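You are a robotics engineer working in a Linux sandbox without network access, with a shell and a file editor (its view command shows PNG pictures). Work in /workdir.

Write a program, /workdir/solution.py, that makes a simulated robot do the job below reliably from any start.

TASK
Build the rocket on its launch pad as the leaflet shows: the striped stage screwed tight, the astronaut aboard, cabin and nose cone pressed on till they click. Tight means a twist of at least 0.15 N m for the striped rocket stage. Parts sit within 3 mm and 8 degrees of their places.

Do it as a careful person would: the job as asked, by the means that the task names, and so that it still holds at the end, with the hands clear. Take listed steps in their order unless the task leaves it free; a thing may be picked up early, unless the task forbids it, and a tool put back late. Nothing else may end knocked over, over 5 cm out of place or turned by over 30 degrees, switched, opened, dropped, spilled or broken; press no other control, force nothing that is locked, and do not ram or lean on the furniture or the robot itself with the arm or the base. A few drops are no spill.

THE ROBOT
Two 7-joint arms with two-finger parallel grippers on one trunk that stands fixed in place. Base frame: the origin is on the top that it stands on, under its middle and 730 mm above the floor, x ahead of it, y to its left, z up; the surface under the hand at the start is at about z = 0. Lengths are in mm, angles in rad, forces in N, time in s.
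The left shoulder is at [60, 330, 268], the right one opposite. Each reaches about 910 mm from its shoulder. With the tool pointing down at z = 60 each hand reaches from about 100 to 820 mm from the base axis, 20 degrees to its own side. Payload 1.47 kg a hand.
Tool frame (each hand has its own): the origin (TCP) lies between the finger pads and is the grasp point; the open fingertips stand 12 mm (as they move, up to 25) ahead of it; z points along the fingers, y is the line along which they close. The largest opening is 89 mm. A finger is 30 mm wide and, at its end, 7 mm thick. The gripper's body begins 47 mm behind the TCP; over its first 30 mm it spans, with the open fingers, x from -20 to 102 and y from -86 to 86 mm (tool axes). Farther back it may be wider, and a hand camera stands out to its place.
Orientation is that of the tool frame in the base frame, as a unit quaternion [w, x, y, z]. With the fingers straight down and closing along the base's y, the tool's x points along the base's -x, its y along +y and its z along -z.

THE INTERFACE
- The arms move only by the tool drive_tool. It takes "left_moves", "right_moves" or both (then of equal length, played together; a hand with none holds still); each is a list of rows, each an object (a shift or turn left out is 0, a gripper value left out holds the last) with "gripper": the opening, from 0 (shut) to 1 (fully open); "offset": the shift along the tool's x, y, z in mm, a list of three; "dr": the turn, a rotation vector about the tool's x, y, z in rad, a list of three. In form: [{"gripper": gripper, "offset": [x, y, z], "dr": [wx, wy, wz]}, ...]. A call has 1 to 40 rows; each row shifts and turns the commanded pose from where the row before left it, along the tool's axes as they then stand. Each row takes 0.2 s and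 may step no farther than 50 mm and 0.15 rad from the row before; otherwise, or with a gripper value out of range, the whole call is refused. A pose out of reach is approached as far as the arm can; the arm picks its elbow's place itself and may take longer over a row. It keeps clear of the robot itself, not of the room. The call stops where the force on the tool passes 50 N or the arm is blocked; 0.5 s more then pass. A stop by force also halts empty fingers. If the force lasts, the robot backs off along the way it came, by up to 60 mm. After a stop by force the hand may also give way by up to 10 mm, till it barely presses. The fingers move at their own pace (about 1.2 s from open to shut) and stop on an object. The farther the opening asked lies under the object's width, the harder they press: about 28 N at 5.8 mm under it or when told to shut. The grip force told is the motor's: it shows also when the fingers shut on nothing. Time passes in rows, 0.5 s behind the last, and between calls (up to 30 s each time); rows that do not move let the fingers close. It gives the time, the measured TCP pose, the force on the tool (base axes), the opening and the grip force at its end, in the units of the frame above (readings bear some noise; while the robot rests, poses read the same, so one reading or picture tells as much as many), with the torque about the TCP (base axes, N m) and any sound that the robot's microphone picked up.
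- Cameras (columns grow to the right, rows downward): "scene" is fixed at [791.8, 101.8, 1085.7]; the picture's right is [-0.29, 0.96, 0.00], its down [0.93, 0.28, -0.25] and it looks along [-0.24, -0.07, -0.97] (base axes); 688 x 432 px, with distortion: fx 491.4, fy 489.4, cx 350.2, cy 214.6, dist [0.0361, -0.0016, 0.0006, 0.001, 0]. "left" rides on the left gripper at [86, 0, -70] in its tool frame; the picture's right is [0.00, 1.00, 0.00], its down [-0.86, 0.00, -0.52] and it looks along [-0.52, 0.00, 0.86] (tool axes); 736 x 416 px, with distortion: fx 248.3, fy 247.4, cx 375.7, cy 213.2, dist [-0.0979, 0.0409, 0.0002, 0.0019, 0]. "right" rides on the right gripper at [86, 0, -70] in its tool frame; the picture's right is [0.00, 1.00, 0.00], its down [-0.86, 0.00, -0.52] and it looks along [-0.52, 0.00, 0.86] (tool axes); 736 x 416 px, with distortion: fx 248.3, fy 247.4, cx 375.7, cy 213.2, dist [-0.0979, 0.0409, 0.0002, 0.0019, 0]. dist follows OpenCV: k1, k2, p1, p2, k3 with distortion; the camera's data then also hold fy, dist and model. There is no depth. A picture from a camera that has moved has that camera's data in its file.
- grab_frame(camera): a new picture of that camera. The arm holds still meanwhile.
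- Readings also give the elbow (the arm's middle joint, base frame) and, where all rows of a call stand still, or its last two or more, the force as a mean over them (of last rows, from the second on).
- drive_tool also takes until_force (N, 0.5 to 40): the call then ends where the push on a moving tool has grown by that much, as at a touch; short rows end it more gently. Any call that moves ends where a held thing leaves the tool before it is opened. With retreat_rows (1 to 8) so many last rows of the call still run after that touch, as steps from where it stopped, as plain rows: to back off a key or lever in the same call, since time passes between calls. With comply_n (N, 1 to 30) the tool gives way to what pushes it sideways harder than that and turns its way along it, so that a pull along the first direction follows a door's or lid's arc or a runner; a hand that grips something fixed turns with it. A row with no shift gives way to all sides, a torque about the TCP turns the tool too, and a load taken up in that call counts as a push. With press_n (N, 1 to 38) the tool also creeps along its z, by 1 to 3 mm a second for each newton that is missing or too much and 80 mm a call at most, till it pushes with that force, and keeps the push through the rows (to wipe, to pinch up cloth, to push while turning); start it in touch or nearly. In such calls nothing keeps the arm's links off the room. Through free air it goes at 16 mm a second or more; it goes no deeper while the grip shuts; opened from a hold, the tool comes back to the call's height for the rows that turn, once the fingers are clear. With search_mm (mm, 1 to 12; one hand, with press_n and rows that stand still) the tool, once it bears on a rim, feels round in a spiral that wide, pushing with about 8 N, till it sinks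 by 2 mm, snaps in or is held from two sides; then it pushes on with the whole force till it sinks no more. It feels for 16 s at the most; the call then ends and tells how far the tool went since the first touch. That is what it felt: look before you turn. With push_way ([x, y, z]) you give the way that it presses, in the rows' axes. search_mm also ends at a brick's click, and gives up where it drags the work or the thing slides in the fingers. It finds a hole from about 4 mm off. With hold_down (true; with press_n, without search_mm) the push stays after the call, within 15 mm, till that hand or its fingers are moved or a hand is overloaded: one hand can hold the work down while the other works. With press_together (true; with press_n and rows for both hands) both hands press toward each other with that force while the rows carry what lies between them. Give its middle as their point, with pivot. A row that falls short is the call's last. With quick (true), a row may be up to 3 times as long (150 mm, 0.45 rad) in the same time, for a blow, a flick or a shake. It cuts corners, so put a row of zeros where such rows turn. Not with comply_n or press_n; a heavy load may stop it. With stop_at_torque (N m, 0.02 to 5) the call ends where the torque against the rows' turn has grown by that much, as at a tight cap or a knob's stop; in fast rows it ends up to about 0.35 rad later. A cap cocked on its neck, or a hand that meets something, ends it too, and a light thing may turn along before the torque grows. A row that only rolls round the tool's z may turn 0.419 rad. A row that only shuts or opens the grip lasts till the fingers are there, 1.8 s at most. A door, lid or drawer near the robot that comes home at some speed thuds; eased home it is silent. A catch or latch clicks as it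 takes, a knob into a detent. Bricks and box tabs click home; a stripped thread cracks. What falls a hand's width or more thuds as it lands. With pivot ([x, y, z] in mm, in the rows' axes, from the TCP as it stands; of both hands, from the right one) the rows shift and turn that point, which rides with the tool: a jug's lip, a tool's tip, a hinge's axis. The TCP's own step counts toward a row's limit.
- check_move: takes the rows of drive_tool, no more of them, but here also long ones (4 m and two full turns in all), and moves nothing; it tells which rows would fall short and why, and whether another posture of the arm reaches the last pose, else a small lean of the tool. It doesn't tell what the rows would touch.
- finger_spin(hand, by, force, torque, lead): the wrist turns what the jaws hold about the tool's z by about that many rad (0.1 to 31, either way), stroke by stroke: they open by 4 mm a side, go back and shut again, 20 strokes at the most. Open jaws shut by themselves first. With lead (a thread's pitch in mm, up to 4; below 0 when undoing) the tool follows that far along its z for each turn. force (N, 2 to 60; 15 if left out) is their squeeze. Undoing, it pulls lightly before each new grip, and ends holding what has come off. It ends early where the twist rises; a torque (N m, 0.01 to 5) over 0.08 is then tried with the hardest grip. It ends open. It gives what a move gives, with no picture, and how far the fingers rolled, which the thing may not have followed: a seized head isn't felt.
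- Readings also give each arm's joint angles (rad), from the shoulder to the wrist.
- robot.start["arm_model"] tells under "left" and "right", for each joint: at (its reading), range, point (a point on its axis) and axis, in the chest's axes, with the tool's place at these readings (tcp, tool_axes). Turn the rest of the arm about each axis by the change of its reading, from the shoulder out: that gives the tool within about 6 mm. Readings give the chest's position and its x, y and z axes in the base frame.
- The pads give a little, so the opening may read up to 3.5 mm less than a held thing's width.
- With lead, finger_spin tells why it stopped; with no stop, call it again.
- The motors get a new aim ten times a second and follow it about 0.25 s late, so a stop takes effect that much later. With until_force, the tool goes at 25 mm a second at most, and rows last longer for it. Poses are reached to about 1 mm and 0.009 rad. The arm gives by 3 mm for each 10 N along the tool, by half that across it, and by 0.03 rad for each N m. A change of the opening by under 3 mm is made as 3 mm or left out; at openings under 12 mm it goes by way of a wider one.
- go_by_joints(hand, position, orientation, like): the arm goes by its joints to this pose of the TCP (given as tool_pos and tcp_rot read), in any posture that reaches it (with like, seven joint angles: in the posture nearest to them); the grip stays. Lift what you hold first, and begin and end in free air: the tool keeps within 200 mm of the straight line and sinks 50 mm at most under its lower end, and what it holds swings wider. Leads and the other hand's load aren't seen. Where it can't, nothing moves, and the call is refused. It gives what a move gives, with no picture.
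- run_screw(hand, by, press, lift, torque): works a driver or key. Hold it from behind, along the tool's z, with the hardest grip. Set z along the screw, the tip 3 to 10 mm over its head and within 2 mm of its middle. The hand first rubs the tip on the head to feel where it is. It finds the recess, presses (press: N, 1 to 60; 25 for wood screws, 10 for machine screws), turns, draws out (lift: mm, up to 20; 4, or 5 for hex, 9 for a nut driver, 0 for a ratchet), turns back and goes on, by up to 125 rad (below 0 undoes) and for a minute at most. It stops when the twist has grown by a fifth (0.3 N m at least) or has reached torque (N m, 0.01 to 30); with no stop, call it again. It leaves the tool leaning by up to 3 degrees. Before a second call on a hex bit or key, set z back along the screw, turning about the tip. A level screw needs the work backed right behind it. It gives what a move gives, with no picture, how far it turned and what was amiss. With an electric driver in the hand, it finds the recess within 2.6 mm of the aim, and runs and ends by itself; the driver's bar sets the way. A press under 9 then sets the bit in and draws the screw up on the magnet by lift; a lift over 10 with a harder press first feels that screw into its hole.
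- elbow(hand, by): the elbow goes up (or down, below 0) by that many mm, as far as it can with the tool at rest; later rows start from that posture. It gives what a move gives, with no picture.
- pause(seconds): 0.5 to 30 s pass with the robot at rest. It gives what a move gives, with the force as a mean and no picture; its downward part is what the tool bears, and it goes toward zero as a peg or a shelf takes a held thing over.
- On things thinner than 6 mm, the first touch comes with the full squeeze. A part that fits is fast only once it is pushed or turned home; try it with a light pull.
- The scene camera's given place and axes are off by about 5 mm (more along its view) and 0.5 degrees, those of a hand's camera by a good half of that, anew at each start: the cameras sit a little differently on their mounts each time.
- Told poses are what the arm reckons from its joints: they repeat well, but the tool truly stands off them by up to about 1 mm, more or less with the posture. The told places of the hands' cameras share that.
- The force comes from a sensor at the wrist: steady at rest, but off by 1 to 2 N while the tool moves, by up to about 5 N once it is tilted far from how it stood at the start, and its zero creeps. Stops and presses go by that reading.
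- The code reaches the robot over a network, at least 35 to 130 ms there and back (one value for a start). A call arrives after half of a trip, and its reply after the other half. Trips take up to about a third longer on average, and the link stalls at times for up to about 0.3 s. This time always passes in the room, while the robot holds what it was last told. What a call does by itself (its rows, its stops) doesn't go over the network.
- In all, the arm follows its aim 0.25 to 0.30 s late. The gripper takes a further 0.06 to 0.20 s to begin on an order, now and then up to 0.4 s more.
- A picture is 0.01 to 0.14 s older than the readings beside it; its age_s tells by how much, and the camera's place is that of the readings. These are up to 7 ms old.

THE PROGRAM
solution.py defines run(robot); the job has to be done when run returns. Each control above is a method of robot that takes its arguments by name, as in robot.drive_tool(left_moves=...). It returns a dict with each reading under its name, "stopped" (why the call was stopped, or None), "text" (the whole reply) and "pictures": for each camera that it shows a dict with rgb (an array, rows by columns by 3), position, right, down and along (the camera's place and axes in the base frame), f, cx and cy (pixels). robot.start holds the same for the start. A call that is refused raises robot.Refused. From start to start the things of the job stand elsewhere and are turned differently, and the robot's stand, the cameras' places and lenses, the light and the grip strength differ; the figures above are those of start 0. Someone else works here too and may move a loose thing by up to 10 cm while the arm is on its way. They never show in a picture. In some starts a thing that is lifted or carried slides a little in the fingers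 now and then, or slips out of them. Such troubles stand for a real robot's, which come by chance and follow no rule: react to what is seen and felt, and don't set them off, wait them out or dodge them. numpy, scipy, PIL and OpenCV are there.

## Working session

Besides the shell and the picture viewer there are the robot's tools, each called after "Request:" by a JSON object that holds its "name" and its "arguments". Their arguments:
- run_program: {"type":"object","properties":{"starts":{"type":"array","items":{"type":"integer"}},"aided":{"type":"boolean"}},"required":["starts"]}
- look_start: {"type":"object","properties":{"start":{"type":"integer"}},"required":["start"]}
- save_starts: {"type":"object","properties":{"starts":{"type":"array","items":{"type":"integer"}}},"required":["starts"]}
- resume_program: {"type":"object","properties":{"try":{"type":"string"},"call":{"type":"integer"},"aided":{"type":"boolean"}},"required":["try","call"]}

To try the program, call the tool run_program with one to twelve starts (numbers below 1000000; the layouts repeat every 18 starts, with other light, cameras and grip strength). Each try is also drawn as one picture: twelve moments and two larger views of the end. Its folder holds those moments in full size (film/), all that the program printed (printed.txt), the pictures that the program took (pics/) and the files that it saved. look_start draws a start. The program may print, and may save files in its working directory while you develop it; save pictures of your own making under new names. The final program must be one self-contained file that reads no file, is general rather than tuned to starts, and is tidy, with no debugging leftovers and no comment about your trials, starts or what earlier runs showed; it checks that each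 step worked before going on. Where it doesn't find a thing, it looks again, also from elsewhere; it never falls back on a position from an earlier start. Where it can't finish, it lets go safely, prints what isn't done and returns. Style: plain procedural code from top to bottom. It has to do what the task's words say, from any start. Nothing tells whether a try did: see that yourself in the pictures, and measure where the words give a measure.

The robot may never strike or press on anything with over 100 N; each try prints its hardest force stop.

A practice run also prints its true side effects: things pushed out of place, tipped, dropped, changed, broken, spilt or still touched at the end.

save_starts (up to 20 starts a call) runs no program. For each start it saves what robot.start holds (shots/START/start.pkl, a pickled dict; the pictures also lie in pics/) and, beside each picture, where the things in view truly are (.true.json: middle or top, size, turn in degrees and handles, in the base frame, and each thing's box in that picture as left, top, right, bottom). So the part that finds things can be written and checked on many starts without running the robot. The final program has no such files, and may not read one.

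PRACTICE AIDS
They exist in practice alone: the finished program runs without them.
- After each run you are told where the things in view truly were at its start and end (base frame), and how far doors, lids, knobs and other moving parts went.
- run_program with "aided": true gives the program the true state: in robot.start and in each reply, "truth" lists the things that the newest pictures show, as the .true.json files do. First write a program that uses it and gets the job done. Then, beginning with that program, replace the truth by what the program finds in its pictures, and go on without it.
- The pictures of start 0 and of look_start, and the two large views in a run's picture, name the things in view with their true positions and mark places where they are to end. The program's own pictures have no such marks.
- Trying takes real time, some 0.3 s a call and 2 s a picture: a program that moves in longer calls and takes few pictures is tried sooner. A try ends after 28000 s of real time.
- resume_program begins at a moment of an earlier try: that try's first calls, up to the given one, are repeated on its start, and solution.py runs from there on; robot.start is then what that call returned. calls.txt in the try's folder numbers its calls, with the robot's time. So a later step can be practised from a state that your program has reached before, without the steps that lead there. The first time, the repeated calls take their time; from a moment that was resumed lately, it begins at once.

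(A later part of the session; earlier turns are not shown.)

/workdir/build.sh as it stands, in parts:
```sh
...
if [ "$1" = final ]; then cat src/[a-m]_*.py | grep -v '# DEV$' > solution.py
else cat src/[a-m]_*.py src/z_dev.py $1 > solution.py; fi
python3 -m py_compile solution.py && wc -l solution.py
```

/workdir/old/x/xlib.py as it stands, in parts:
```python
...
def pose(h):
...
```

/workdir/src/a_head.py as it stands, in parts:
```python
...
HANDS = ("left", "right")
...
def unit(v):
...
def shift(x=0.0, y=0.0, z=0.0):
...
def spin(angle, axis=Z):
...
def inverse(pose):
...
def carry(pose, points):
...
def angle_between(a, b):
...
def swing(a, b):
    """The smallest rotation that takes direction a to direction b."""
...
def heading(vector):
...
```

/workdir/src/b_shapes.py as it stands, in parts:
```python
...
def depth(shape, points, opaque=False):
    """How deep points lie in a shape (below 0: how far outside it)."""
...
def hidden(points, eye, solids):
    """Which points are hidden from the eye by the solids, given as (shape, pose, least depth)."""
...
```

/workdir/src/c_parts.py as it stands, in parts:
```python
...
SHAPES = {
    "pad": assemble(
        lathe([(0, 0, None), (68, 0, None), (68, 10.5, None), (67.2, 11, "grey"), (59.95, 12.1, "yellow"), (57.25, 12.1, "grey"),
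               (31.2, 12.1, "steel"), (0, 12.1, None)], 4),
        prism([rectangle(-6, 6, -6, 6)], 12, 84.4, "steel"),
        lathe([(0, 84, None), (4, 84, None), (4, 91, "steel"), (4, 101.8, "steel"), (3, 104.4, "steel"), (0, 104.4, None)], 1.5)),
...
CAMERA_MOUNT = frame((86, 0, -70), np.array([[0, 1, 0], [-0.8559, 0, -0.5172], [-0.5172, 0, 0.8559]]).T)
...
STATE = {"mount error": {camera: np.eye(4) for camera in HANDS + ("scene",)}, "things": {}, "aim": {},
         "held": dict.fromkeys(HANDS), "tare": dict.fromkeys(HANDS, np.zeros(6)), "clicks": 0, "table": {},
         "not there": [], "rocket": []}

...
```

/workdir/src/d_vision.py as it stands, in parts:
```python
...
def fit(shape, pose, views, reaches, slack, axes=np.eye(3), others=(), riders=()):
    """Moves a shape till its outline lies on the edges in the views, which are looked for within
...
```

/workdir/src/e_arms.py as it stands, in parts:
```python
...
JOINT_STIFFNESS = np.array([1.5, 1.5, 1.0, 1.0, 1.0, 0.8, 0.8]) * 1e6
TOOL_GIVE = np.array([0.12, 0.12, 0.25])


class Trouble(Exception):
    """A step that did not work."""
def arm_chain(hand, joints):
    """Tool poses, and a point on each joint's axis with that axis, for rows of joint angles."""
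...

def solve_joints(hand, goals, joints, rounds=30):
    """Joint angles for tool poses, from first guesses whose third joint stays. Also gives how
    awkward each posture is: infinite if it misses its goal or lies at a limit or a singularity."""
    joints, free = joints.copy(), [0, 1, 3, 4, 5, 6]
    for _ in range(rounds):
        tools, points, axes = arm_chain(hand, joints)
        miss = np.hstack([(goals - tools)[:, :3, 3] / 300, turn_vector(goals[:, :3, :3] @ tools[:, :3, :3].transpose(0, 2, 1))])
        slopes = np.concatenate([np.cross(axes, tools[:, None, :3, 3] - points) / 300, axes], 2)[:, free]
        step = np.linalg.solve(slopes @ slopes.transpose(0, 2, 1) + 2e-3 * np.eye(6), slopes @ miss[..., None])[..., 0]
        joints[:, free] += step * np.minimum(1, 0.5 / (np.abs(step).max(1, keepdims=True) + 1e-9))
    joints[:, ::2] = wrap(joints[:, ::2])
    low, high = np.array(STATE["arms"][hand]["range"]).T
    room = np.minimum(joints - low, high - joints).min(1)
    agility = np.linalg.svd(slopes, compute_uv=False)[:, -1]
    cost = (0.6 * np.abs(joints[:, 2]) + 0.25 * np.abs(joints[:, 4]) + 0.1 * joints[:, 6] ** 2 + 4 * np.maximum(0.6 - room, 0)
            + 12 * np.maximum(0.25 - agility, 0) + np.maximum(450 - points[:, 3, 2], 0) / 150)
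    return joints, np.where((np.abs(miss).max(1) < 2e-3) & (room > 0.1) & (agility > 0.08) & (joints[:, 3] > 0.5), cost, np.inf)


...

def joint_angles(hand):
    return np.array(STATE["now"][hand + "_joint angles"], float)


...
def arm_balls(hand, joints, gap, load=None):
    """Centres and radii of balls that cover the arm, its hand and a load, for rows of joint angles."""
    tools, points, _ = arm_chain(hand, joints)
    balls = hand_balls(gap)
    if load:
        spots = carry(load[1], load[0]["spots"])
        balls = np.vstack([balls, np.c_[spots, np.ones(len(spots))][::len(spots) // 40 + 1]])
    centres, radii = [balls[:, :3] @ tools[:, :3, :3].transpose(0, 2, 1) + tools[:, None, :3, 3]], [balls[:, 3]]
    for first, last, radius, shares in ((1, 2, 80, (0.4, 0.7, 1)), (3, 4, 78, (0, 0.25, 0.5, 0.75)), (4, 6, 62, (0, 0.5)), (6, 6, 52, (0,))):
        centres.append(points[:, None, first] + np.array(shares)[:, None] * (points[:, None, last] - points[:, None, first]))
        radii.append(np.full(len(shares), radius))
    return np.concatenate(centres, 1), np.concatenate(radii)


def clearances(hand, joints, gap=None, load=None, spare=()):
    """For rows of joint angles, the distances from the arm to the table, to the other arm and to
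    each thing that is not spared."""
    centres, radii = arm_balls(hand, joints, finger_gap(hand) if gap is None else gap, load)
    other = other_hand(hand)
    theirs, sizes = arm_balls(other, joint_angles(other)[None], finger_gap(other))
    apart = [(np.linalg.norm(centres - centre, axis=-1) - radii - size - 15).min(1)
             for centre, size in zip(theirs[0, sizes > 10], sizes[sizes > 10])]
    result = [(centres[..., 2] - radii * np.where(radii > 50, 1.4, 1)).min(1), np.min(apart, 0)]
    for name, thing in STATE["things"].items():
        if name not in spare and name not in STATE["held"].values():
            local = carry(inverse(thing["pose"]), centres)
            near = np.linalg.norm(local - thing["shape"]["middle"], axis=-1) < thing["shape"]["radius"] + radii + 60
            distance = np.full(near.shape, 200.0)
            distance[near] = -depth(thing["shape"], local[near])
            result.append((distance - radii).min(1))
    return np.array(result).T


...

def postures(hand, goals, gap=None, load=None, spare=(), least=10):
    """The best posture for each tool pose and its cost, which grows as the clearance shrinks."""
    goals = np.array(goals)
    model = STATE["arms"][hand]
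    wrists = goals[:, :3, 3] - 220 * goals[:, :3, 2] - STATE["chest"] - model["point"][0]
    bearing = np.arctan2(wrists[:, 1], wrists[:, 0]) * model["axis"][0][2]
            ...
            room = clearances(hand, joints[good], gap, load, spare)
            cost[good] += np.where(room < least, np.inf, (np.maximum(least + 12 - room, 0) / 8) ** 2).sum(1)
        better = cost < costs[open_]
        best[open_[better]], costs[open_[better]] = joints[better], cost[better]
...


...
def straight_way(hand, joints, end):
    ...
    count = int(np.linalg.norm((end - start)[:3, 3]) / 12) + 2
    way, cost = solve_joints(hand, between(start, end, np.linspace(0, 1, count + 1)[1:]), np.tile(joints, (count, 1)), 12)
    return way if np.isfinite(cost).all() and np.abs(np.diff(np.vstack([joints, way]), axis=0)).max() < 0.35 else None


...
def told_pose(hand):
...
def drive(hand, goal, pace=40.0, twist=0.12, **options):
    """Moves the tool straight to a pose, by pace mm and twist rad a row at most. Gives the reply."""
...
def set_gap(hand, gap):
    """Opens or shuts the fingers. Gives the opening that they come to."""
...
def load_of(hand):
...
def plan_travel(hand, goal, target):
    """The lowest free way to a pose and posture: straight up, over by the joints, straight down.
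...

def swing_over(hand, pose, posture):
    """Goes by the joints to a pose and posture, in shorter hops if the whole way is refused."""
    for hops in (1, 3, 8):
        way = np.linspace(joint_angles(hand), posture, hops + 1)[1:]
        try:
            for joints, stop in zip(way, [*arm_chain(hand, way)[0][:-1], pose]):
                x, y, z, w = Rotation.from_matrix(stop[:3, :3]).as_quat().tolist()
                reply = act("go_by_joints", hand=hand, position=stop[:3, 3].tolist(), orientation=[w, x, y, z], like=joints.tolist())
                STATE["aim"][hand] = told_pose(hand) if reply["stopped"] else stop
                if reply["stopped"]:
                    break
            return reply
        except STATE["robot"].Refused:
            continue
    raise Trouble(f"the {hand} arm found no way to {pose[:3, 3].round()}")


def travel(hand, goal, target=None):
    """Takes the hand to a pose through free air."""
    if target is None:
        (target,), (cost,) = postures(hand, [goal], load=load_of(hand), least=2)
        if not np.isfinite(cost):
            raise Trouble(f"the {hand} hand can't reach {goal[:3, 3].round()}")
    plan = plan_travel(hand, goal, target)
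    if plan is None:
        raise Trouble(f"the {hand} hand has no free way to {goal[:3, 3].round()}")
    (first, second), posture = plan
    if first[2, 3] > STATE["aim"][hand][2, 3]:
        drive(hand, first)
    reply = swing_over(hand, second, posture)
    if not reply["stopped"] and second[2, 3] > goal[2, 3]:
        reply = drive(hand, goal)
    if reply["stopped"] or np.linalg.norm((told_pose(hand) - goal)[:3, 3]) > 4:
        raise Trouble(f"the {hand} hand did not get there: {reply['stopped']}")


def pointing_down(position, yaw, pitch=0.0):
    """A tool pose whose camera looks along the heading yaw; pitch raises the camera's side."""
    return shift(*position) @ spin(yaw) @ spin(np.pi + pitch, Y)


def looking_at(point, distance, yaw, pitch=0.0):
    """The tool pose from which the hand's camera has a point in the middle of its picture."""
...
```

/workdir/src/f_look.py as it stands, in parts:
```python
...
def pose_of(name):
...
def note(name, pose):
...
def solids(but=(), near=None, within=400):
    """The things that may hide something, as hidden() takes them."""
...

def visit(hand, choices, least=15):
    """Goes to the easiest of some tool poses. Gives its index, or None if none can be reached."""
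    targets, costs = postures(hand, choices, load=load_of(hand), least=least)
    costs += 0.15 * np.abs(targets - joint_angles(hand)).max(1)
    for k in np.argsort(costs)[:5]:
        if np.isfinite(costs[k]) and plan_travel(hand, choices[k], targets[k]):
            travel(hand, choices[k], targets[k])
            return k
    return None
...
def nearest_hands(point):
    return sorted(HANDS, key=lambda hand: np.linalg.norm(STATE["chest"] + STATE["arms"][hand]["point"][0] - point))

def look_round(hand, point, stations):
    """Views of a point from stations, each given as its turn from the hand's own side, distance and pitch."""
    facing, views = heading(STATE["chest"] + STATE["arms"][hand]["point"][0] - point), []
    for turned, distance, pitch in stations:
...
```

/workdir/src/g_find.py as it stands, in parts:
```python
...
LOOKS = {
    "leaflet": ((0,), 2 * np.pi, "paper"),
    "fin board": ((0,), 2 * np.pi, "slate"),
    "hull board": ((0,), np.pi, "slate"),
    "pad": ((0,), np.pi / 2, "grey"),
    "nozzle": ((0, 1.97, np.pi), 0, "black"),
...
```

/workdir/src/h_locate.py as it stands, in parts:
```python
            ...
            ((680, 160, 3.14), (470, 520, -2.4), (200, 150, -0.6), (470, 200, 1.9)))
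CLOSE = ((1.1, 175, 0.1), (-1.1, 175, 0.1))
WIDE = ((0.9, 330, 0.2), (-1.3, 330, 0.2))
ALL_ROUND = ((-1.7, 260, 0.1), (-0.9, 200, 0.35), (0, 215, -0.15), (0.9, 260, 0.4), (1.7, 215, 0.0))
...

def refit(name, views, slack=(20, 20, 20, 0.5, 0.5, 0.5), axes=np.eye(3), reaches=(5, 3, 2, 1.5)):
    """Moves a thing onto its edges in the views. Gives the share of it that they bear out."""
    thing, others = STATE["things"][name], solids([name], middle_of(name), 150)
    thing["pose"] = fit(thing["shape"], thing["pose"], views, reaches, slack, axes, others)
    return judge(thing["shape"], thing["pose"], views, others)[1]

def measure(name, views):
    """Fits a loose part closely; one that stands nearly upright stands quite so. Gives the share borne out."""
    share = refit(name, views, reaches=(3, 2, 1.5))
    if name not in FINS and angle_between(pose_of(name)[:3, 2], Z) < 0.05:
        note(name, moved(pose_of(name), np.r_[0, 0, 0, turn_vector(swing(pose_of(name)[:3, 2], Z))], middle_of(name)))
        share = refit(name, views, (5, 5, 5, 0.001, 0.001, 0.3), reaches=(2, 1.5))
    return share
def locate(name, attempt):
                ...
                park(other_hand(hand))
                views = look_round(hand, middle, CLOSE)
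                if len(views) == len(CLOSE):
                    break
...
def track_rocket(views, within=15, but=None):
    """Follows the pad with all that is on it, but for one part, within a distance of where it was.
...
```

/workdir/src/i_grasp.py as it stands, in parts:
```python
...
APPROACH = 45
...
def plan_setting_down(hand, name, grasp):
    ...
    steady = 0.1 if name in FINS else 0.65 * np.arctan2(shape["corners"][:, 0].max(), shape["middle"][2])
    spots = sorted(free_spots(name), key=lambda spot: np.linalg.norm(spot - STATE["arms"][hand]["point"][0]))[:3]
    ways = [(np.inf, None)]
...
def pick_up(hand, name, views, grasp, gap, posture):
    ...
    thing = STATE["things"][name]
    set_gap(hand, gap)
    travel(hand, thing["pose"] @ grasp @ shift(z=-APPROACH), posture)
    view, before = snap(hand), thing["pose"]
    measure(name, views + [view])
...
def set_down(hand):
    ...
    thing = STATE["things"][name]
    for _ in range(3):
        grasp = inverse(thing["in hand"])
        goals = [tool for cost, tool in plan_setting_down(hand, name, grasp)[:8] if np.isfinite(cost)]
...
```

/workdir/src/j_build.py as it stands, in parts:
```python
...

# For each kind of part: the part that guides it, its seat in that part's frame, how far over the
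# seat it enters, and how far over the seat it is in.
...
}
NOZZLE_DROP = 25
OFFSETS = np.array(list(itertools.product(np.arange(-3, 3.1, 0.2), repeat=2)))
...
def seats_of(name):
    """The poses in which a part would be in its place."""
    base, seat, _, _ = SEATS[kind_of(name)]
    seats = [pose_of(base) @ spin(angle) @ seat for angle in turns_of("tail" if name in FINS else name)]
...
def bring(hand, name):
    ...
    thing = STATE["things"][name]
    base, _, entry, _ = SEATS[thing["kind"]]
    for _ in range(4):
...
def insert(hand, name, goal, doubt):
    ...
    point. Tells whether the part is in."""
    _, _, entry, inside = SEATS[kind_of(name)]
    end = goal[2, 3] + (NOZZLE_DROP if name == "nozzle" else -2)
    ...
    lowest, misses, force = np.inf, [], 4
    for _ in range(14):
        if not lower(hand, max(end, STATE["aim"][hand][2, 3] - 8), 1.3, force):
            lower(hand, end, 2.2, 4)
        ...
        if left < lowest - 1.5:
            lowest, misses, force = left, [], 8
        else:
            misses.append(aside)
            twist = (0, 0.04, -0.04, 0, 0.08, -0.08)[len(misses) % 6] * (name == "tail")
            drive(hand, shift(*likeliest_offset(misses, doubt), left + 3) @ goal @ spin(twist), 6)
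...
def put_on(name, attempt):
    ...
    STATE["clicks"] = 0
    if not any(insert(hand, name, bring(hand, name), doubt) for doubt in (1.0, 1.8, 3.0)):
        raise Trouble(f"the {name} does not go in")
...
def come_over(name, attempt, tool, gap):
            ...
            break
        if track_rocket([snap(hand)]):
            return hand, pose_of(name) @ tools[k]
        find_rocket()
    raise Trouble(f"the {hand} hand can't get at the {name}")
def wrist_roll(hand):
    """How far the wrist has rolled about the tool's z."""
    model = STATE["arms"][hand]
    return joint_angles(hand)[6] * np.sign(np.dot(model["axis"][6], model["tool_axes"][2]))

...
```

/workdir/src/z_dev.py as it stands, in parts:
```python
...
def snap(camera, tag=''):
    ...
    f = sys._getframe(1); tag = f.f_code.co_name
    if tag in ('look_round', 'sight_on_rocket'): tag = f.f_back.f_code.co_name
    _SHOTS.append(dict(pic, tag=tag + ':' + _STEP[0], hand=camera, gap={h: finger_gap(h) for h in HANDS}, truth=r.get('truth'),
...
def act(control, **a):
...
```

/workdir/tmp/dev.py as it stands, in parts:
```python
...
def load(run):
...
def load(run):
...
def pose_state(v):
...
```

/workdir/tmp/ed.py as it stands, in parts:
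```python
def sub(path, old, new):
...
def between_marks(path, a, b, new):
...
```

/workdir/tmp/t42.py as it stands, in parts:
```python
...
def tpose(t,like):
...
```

```bash
cd /workdir && python3 - <<'E'
exec(open('tmp/ed.py').read())
# 1 round parts keep their spin
sub('h_locate.py','''    thing["pose"] = fit(thing["shape"], thing["pose"], views, reaches, slack, axes, others)
''','''    before, pose = thing["pose"], fit(thing["shape"], thing["pose"], views, reaches, slack, others=others)
    if not LOOKS[thing["kind"]][1]:
        pose[:3, :3] = swing(before[:3, 2], pose[:3, 2]) @ before[:3, :3]
    note(name, pose)
''')
sub('h_locate.py','''def refit(name, views, slack=(20, 20, 20, 0.5, 0.5, 0.5), axes=np.eye(3), reaches=(5, 3, 2, 1.5)):
    """Moves a thing onto its edges in the views. Gives the share of it that they bear out."""''','''def refit(name, views, reaches, slack):
    """Moves a thing onto its edges in the views, without spinning a round one. Gives the share of it that they bear out."""''')
sub('h_locate.py','refit(name, views, reaches=(3, 2, 1.5))','refit(name, views, (3, 2, 1.5), (20, 20, 20, 0.5, 0.5, 0.5))')
sub('h_locate.py','refit(name, views, (5, 5, 5, 0.001, 0.001, 0.3), reaches=(2, 1.5))','refit(name, views, (2, 1.5), (5, 5, 5, 0.001, 0.001, 0.3))')
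# 2 limits
sub('e_arms.py','def solve_joints(hand, goals, joints, rounds=30):','def solve_joints(hand, goals, joints, rounds=30, margin=1.0):')
sub('e_arms.py','(room > 0.1) & (agility > 0.08) & (joints[:, 3] > 0.5)','(room > 0.16 * margin) & (agility > 0.04 + 0.04 * margin) & (joints[:, 3] > 0.5 * margin)')
sub('e_arms.py','np.tile(joints, (count, 1)), 12)','np.tile(joints, (count, 1)), 12, 0.3)')
# 3 come_over
sub('j_build.py','''    set_gap(hand, gap)
    for _ in range(3):
        tools''','''    for _ in range(3):
        tools''')
sub('j_build.py','''        if track_rocket([snap(hand)]):
            return hand''','''        if track_rocket([snap(hand)]):
            set_gap(hand, gap)
            return hand''')
# 4 shoulder
sub('e_arms.py','''def clearances(hand''','''def cover_balls(hand, joints):
    """Centres of the balls that cover the side of the shoulder, for rows of joint angles."""
    _, points, axes = arm_chain(hand, joints)
    return np.stack([points[:, 1] + up * unit(points[:, 2] - points[:, 1]) - side * axes[:, 1] for up, side in ((0, 62), (45, 64), (90, 58), (135, 35))], 1)


def clearances(hand''')
sub('e_arms.py','''    apart = [(np.linalg.norm(centres - centre, axis=-1) - radii - size - 15).min(1)
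             for centre, size in zip(theirs[0, sizes > 10], sizes[sizes > 10])]
''','''    theirs = [*zip(theirs[0, sizes > 10], sizes[sizes > 10]), *((centre, SHOULDER) for centre in cover_balls(other, joint_angles(other)[None])[0])]
    apart = [(np.linalg.norm(centres - centre, axis=-1) - radii - size - 15).min(1) for centre, size in theirs]
    for side, height in itertools.product(HANDS, (-90, -40, 10)):
        distances = np.linalg.norm(centres - shoulder_of(side) - height * Z, axis=-1) - radii - SHOULDER - 10
        apart.append(distances[:, :-3 if side == hand else None].min(1))
''')
sub('e_arms.py','''((1, 2, 80, (0.4, 0.7, 1)), (3, 4, 78, (0, 0.25, 0.5, 0.75)), (4, 6, 62, (0, 0.5)), (6, 6, 52, (0,)))''','''((6, 6, 52, (0,)), (4, 6, 62, (0, 0.5)), (3, 4, 78, (0, 0.25, 0.5, 0.75)), (1, 2, 80, (0.4, 0.7, 1)))''')
sub('e_arms.py','''    """Centres and radii of balls that cover the arm, its hand and a load, for rows of joint angles."""''','''    """Centres and radii of balls that cover the hand, a load, the forearm and, last, the upper arm, for rows of joint angles."""''')
sub('e_arms.py','''def joint_angles(hand):''','''def shoulder_of(hand):
    return STATE["chest"] + STATE["arms"][hand]["point"][0]


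def joint_angles(hand):''')
sub('e_arms.py','TOOL_GIVE = np.array([0.12, 0.12, 0.25])\n','TOOL_GIVE = np.array([0.12, 0.12, 0.25])\nSHOULDER = 63\n')
sub('e_arms.py','''    model = STATE["arms"][hand]
    wrists = goals[:, :3, 3] - 220 * goals[:, :3, 2] - STATE["chest"] - model["point"][0]''','''    model = STATE["arms"][hand]
    wrists = goals[:, :3, 3] - 220 * goals[:, :3, 2] - shoulder_of(hand)''')
sub('e_arms.py','''            cost[good] += np.where(room < least, np.inf, (np.maximum(least + 12 - room, 0) / 8) ** 2).sum(1)
''','''            cost[good] += np.where(room < least, np.inf, (np.maximum(least + 12 - room, 0) / 8) ** 2).sum(1) + misgivings(hand, joints[good])
''')
sub('e_arms.py','''def postures(hand''','''def misgivings(hand, joints):
    """The added cost of postures that bring the shoulder near the leaflet or are like one that was not reached."""
    cost = np.zeros(len(joints))
    for side, posture in STATE["not reached"]:
        cost += 30 * (side == hand) * np.exp(-((joints - posture)[:, :6] ** 2).sum(1) / 0.15)
    if "leaflet" in STATE["things"]:
        room = -depth(SHAPES["leaflet"], carry(inverse(pose_of("leaflet")), cover_balls(hand, joints))) - SHOULDER
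        cost += np.maximum(8 - room, 0) @ [0.1, 0.5, 1.5, 1.5]
    return cost


def postures(hand''')
sub('c_parts.py','"not there": [], "rocket": []}','"not there": [], "not reached": [], "rocket": []}')
sub('f_look.py','np.linalg.norm(STATE["chest"] + STATE["arms"][hand]["point"][0] - point))','np.linalg.norm(shoulder_of(hand) - point))')
sub('i_grasp.py','np.linalg.norm(spot - STATE["arms"][hand]["point"][0])','np.linalg.norm(spot - shoulder_of(hand))')
# 5 refusals and blocks
between_marks('e_arms.py','def swing_over(','def pointing_down(','''def swing_over(hand, pose, posture):
    """Goes by the joints to a pose and posture, in shorter hops if the whole way is refused. Tells whether it got there."""
    for hops in (1, 3, 8):
        way = np.linspace(joint_angles(hand), posture, hops + 1)[1:]
        try:
            for joints, stop in zip(way, [*arm_chain(hand, way)[0][:-1], pose]):
                x, y, z, w = Rotation.from_matrix(stop[:3, :3]).as_quat().tolist()
                reply = act("go_by_joints", hand=hand, position=stop[:3, 3].tolist(), orientation=[w, x, y, z], like=joints.tolist())
                STATE["aim"][hand] = told_pose(hand) if reply["stopped"] else stop
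                if reply["stopped"]:
                    return False
            return True
        except STATE["robot"].Refused:
            continue
    return False


def travel(hand, goal, target):
    """Takes the hand to a pose and posture through free air. Where it can't go on, it turns back. Tells whether it got there."""
    plan = plan_travel(hand, goal, target)
    if plan is None:
        return False
    (first, second), posture = plan
    if first[2, 3] > STATE["aim"][hand][2, 3]:
        drive(hand, first)
    origin = STATE["aim"][hand], joint_angles(hand)
    if not swing_over(hand, second, posture):
        swing_over(hand, *origin)
    elif second[2, 3] > goal[2, 3] and drive(hand, goal)["stopped"]:
        drive(hand, second)
    elif np.linalg.norm((told_pose(hand) - goal)[:3, 3]) < 4:
        return True
    print('not reached', hand, goal[:3, 3].round(), target)  # DEV
    STATE["not reached"].append((hand, target))
    return False


''')
sub('f_look.py','''        if np.isfinite(costs[k]) and plan_travel(hand, choices[k], targets[k]):
            travel(hand, choices[k], targets[k])
            return k''','''        if np.isfinite(costs[k]) and travel(hand, choices[k], targets[k]):
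            return k''')
sub('f_look.py','''def visit(hand, choices, least=15):
    """Goes to the easiest of some tool poses. Gives its index, or None if none can be reached."""
    targets, costs = postures(hand, choices, load=load_of(hand), least=least)
    costs += 0.15 * np.abs(targets - joint_angles(hand)).max(1)''','''def visit(hand, choices, least=15, prices=0):
    """Goes to the easiest of some tool poses. Gives its index, or None if none can be reached."""
    targets, costs = postures(hand, choices, load=load_of(hand), least=least)
    costs += prices + 0.15 * np.abs(targets - joint_angles(hand)).max(1)''')
sub('i_grasp.py','''    travel(hand, thing["pose"] @ grasp @ shift(z=-APPROACH), posture)
''','''    if not travel(hand, thing["pose"] @ grasp @ shift(z=-APPROACH), posture):
        raise Trouble(f"the {hand} hand did not get to the {name}")
''')
# 6 looking from anywhere
sub('f_look.py','heading(STATE["chest"] + STATE["arms"][hand]["point"][0] - point), []','heading(shoulder_of(hand) - point), []')
open('/workdir/src/f_look.py','a').write('''

def look_closely(hand, point):
    """Two close views of a point, from the usual sides or else from wherever the hand can see it."""
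    views = look_round(hand, point, ((1.1, 175, 0.1), (-1.1, 175, 0.1)))
    stations = np.array(list(itertools.product((180, 230, 290), np.arange(12) * np.pi / 6, (-0.2, 0.1, 0.4, 0.65))))
    choices = np.array([looking_at(point, *station) for station in stations])
    eyes = (choices @ CAMERA_MOUNT)[:, :3, 3]
    for _ in range(2 - len(views)):
        fair = [k for k, eye in enumerate(eyes) if all(angle_between(eye - point, view["told"][:3, 3] - point) > 0.4 for view in views)
                and not hidden(point[None], eye, solids(set(STATE["things"]) - {"leaflet", "stand"}))[0]]
        if visit(hand, choices[fair], 10, stations[fair, 0] / 25) is not None:
            views.append(snap(hand))
    return views
''')
sub('h_locate.py','CLOSE = ((1.1, 175, 0.1), (-1.1, 175, 0.1))\n','')
sub('h_locate.py','''                views = look_round(hand, middle, CLOSE)
                if len(views) == len(CLOSE):''','''                views = look_closely(hand, middle)
                if len(views) == 2:''')
sub('z_dev.py',"if tag in ('look_round', 'sight_on_rocket'): tag = f.f_back.f_code.co_name","\n    while tag in ('look_round', 'sight_on_rocket', 'look_closely'): f = f.f_back; tag = f.f_code.co_name".strip())
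# 8 guided zone
between_marks('j_build.py','# For each kind of part: the part that guides','NOZZLE_DROP','''# For each kind of part: the part that guides it, its seat in that part's frame, and how far over the
# seat it enters, is held from all sides, and is in.
SEATS = {
    "nozzle": ("pad", shift(z=12), 92, 62, 27),
    "tail": ("pad", shift(z=36), 68, 42, 2.5),
    "fin": ("tail", shift(13.45, 0, -17), 39, 33, 2.5),
    "ring": ("pad", shift(z=80), 24, 0, 2.5),
    "stage": ("pad", shift(z=90), 14, 0, 8.5),
    "cabin": ("stage", shift(z=50), 7, 0, 3.5),
    "astronaut": ("cabin", shift(z=12), 28, 0, 3.3),
    "nose": ("cabin", shift(z=32.7), 26, 0, 3.8),
}
''')
sub('j_build.py','base, seat, _, _ = SEATS','base, seat, *_ = SEATS')
sub('j_build.py','base, _, entry, _ = SEATS','base, _, entry, *_ = SEATS')
sub('j_build.py','_, _, entry, inside = SEATS','_, _, entry, guided, inside = SEATS')
sub('j_build.py','''    for _ in range(14):
        if not lower''','''    while len(misses) < 5 * doubt:
        if not lower''')
sub('j_build.py','''            lowest, misses, force = left, [], 8
        else:''','''            lowest, misses, force = left, [], 8
        elif left < guided:
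            break
        else:''')
sub('j_build.py','for doubt in (1.0, 1.8, 3.0))','for doubt in (1.0, 1.3, 1.8, 3.0))')
E
grep -n "travel(" src/*.py | grep -v "def \|plan_travel"; python3 tmp/t40.py 2>&1 | head -9; cat > tmp/t45.py <<'E'
exec(open('/workdir/tmp/t42.py').read().split('for run in')[0])
L=pickle.load(open('/workdir/tmp/layouts.pkl','rb'))
sh=load('024_start26');pose_state(sh[92]);like=pose_of('leaflet')
for k,t in [(8,dict(centre=[184,39],yaw=84)),(9,dict(centre=[206,43],yaw=89)),(14,dict(centre=[242,244],yaw=44)),(3,dict(centre=[218,-83],yaw=91))]:
    note('leaflet',tpose(t,spin(np.radians(t['yaw']+(heading(like[:3,0])>0 and 0 or 180)))))
    for h in HANDS[:1] if k!=3 else HANDS[1:]:
      print('layout',k,h)
      for q2 in (-.5,0,.4,.8,1.):
        q=np.zeros((13,7));q[:,0]=np.arange(-1.5,1.6,.25);q[:,1]=q2
        print('  q2',q2,(-depth(SHAPES['leaflet'],carry(inverse(pose_of('leaflet')),cover_balls(h,q)))-SHOULDER).min(1).round(),misgivings(h,q).round())
E
python3 tmp/t45.py
```

```text
src/f_look.py:78:        if np.isfinite(costs[k]) and travel(hand, choices[k], targets[k]):
src/i_grasp.py:155:    if not travel(hand, thing["pose"] @ grasp @ shift(z=-APPROACH), posture):
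0:l:put_on:cabin@625 1:r:come_over:cabin@637 2:l:locate:astronaut@663 3:l:locate:astronaut@689 4:l:locate:astronaut@719 5:l:locate:astronaut@741
[196.4  229.    25.36] [184.7  -33.8    0.11] 92.28335925429792 [[60.0, 330.0, 0.0], [60.0, 330.0, 0.0], [78.4, 320.6, 292.3], [121.1, 290.2, 288.6], [397.7, 92.4, 201.0], [397.7, 92.4, 201.0], [459.8, 48.2, 104.1]] [[-3.05433, 3.05433], [-2.02458, 2.05949], [-3.05433, 3.05433], [-0.05236, 3.15905], [-3.05433, 3.05433], [-1.65806, 3.10669], [-3.05433, 3.05433]]
Traceback (most recent call last):
  File "/workdir/tmp/t40.py", line 7, in <module>
    for turned,distance,pitch in CLOSE+((0,175,.1),(2.2,175,.1),(-2.2,175,.1),(3.1,175,.1)):
                                 ^^^^^
NameError: name 'CLOSE' is not defined
layout 8 left
  q2 -0.5 [ 78.  72.  69.  72.  70.  71.  75.  80.  87.  94. 102. 110. 117.] [0. 0. 0. 0. 0. 0. 0. 0. 0. 0. 0. 0. 0.]
  q2 0 [ 78.  72.  69.  72.  70.  71.  75.  80.  87.  94. 102. 110. 117.] [0. 0. 0. 0. 0. 0. 0. 0. 0. 0. 0. 0. 0.]
  q2 0.4 [ 78.  72.  69.  72.  70.  71.  75.  80.  87.  94. 102. 110. 117.] [0. 0. 0. 0. 0. 0. 0. 0. 0. 0. 0. 0. 0.]
  q2 0.8 [ 78.  72.  69.  72.  70.  69.  73.  74.  83.  94. 102. 110. 117.] [0. 0. 0. 0. 0. 0. 0. 0. 0. 0. 0. 0. 0.]
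  q2 1.0 [ 78.  72.  69.  72.  63.  57.  51.  50.  61.  77.  98. 105. 111.] [0. 0. 0. 0. 0. 0. 0. 0. 0. 0. 0. 0. 0.]
layout 9 left
  q2 -0.5 [ 78.  72.  71.  73.  71.  73.  76.  82.  89.  97. 105. 114. 121.] [0. 0. 0. 0. 0. 0. 0. 0. 0. 0. 0. 0. 0.]
  q2 0 [ 78.  72.  71.  73.  71.  73.  76.  82.  89.  97. 105. 114. 121.] [0. 0. 0. 0. 0. 0. 0. 0. 0. 0. 0. 0. 0.]
  q2 0.4 [ 78.  72.  71.  73.  71.  73.  76.  82.  89.  97. 105. 114. 121.] [0. 0. 0. 0. 0. 0. 0. 0. 0. 0. 0. 0. 0.]
  q2 0.8 [ 78.  72.  71.  73.  71.  70.  73.  75.  86.  97. 105. 114. 121.] [0. 0. 0. 0. 0. 0. 0. 0. 0. 0. 0. 0. 0.]
  q2 1.0 [ 78.  72.  71.  72.  62.  57.  49.  51.  64.  82. 101. 106. 114.] [0. 0. 0. 0. 0. 0. 0. 0. 0. 0. 0. 0. 0.]
layout 14 left
  q2 -0.5 [ 73.  71.  70.  70.  70.  71.  73.  77.  83.  90.  98. 107. 116.] [0. 0. 0. 0. 0. 0. 0. 0. 0. 0. 0. 0. 0.]
  q2 0 [ 73.  71.  70.  70.  70.  71.  73.  77.  83.  90.  98. 107. 116.] [0. 0. 0. 0. 0. 0. 0. 0. 0. 0. 0. 0. 0.]
  q2 0.4 [ 73.  71.  70.  70.  70.  71.  73.  77.  83.  90.  98. 107. 116.] [0. 0. 0. 0. 0. 0. 0. 0. 0. 0. 0. 0. 0.]
  q2 0.8 [ 73.  71.  70.  70.  70.  71.  73.  77.  83.  90.  98. 105. 111.] [0. 0. 0. 0. 0. 0. 0. 0. 0. 0. 0. 0. 0.]
  q2 1.0 [ 73.  71.  70.  70.  70.  71.  73.  69.  66.  69.  77.  91. 104.] [0. 0. 0. 0. 0. 0. 0. 0. 0. 0. 0. 0. 0.]
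layout 3 right
  q2 -0.5 [118. 120. 121. 121. 119. 116. 112. 107. 101.  94.  88.  79.  71.] [0. 0. 0. 0. 0. 0. 0. 0. 0. 0. 0. 0. 0.]
  q2 0 [118. 120. 121. 121. 119. 116. 112. 107. 101.  94.  88.  79.  71.] [0. 0. 0. 0. 0. 0. 0. 0. 0. 0. 0. 0. 0.]
  q2 0.4 [118. 120. 121. 121. 119. 116. 112. 107. 101.  94.  88.  79.  71.] [0. 0. 0. 0. 0. 0. 0. 0. 0. 0. 0. 0. 0.]
  q2 0.8 [118. 120. 121. 121. 119. 111.  92.  78.  73.  71.  69.  73.  71.] [0. 0. 0. 0. 0. 0. 0. 0. 0. 0. 0. 0. 0.]
  q2 1.0 [118. 120. 121. 121. 119.  95.  71.  54.  48.  55.  59.  67.  71.] [0. 0. 0. 0. 0. 0. 0. 0. 0. 0. 0. 0. 0.]
```

```bash
cd /workdir && wc -l src/*.py && cat build.sh && bash build.sh && python -c "import ast;ast.parse(open('solution.py').read());print('ok')"
```

```text
    85 src/a_head.py
   167 src/b_shapes.py
    82 src/c_parts.py
   123 src/d_vision.py
   308 src/e_arms.py
   115 src/f_look.py
   263 src/g_find.py
   171 src/h_locate.py
   217 src/i_grasp.py
   264 src/j_build.py
    49 src/m_main.py
   114 src/z_dev.py
  1958 total
#!/bin/bash
# build.sh [patch file]  -> solution.py (dev) ; "build.sh final" leaves the dev wrapper and "# DEV" lines out
cd /workdir
if [ "$1" = final ]; then cat src/[a-m]_*.py | grep -v '# DEV$' > solution.py
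else cat src/[a-m]_*.py src/z_dev.py $1 > solution.py; fi
python3 -m py_compile solution.py && wc -l solution.py
1958 solution.py
ok
```

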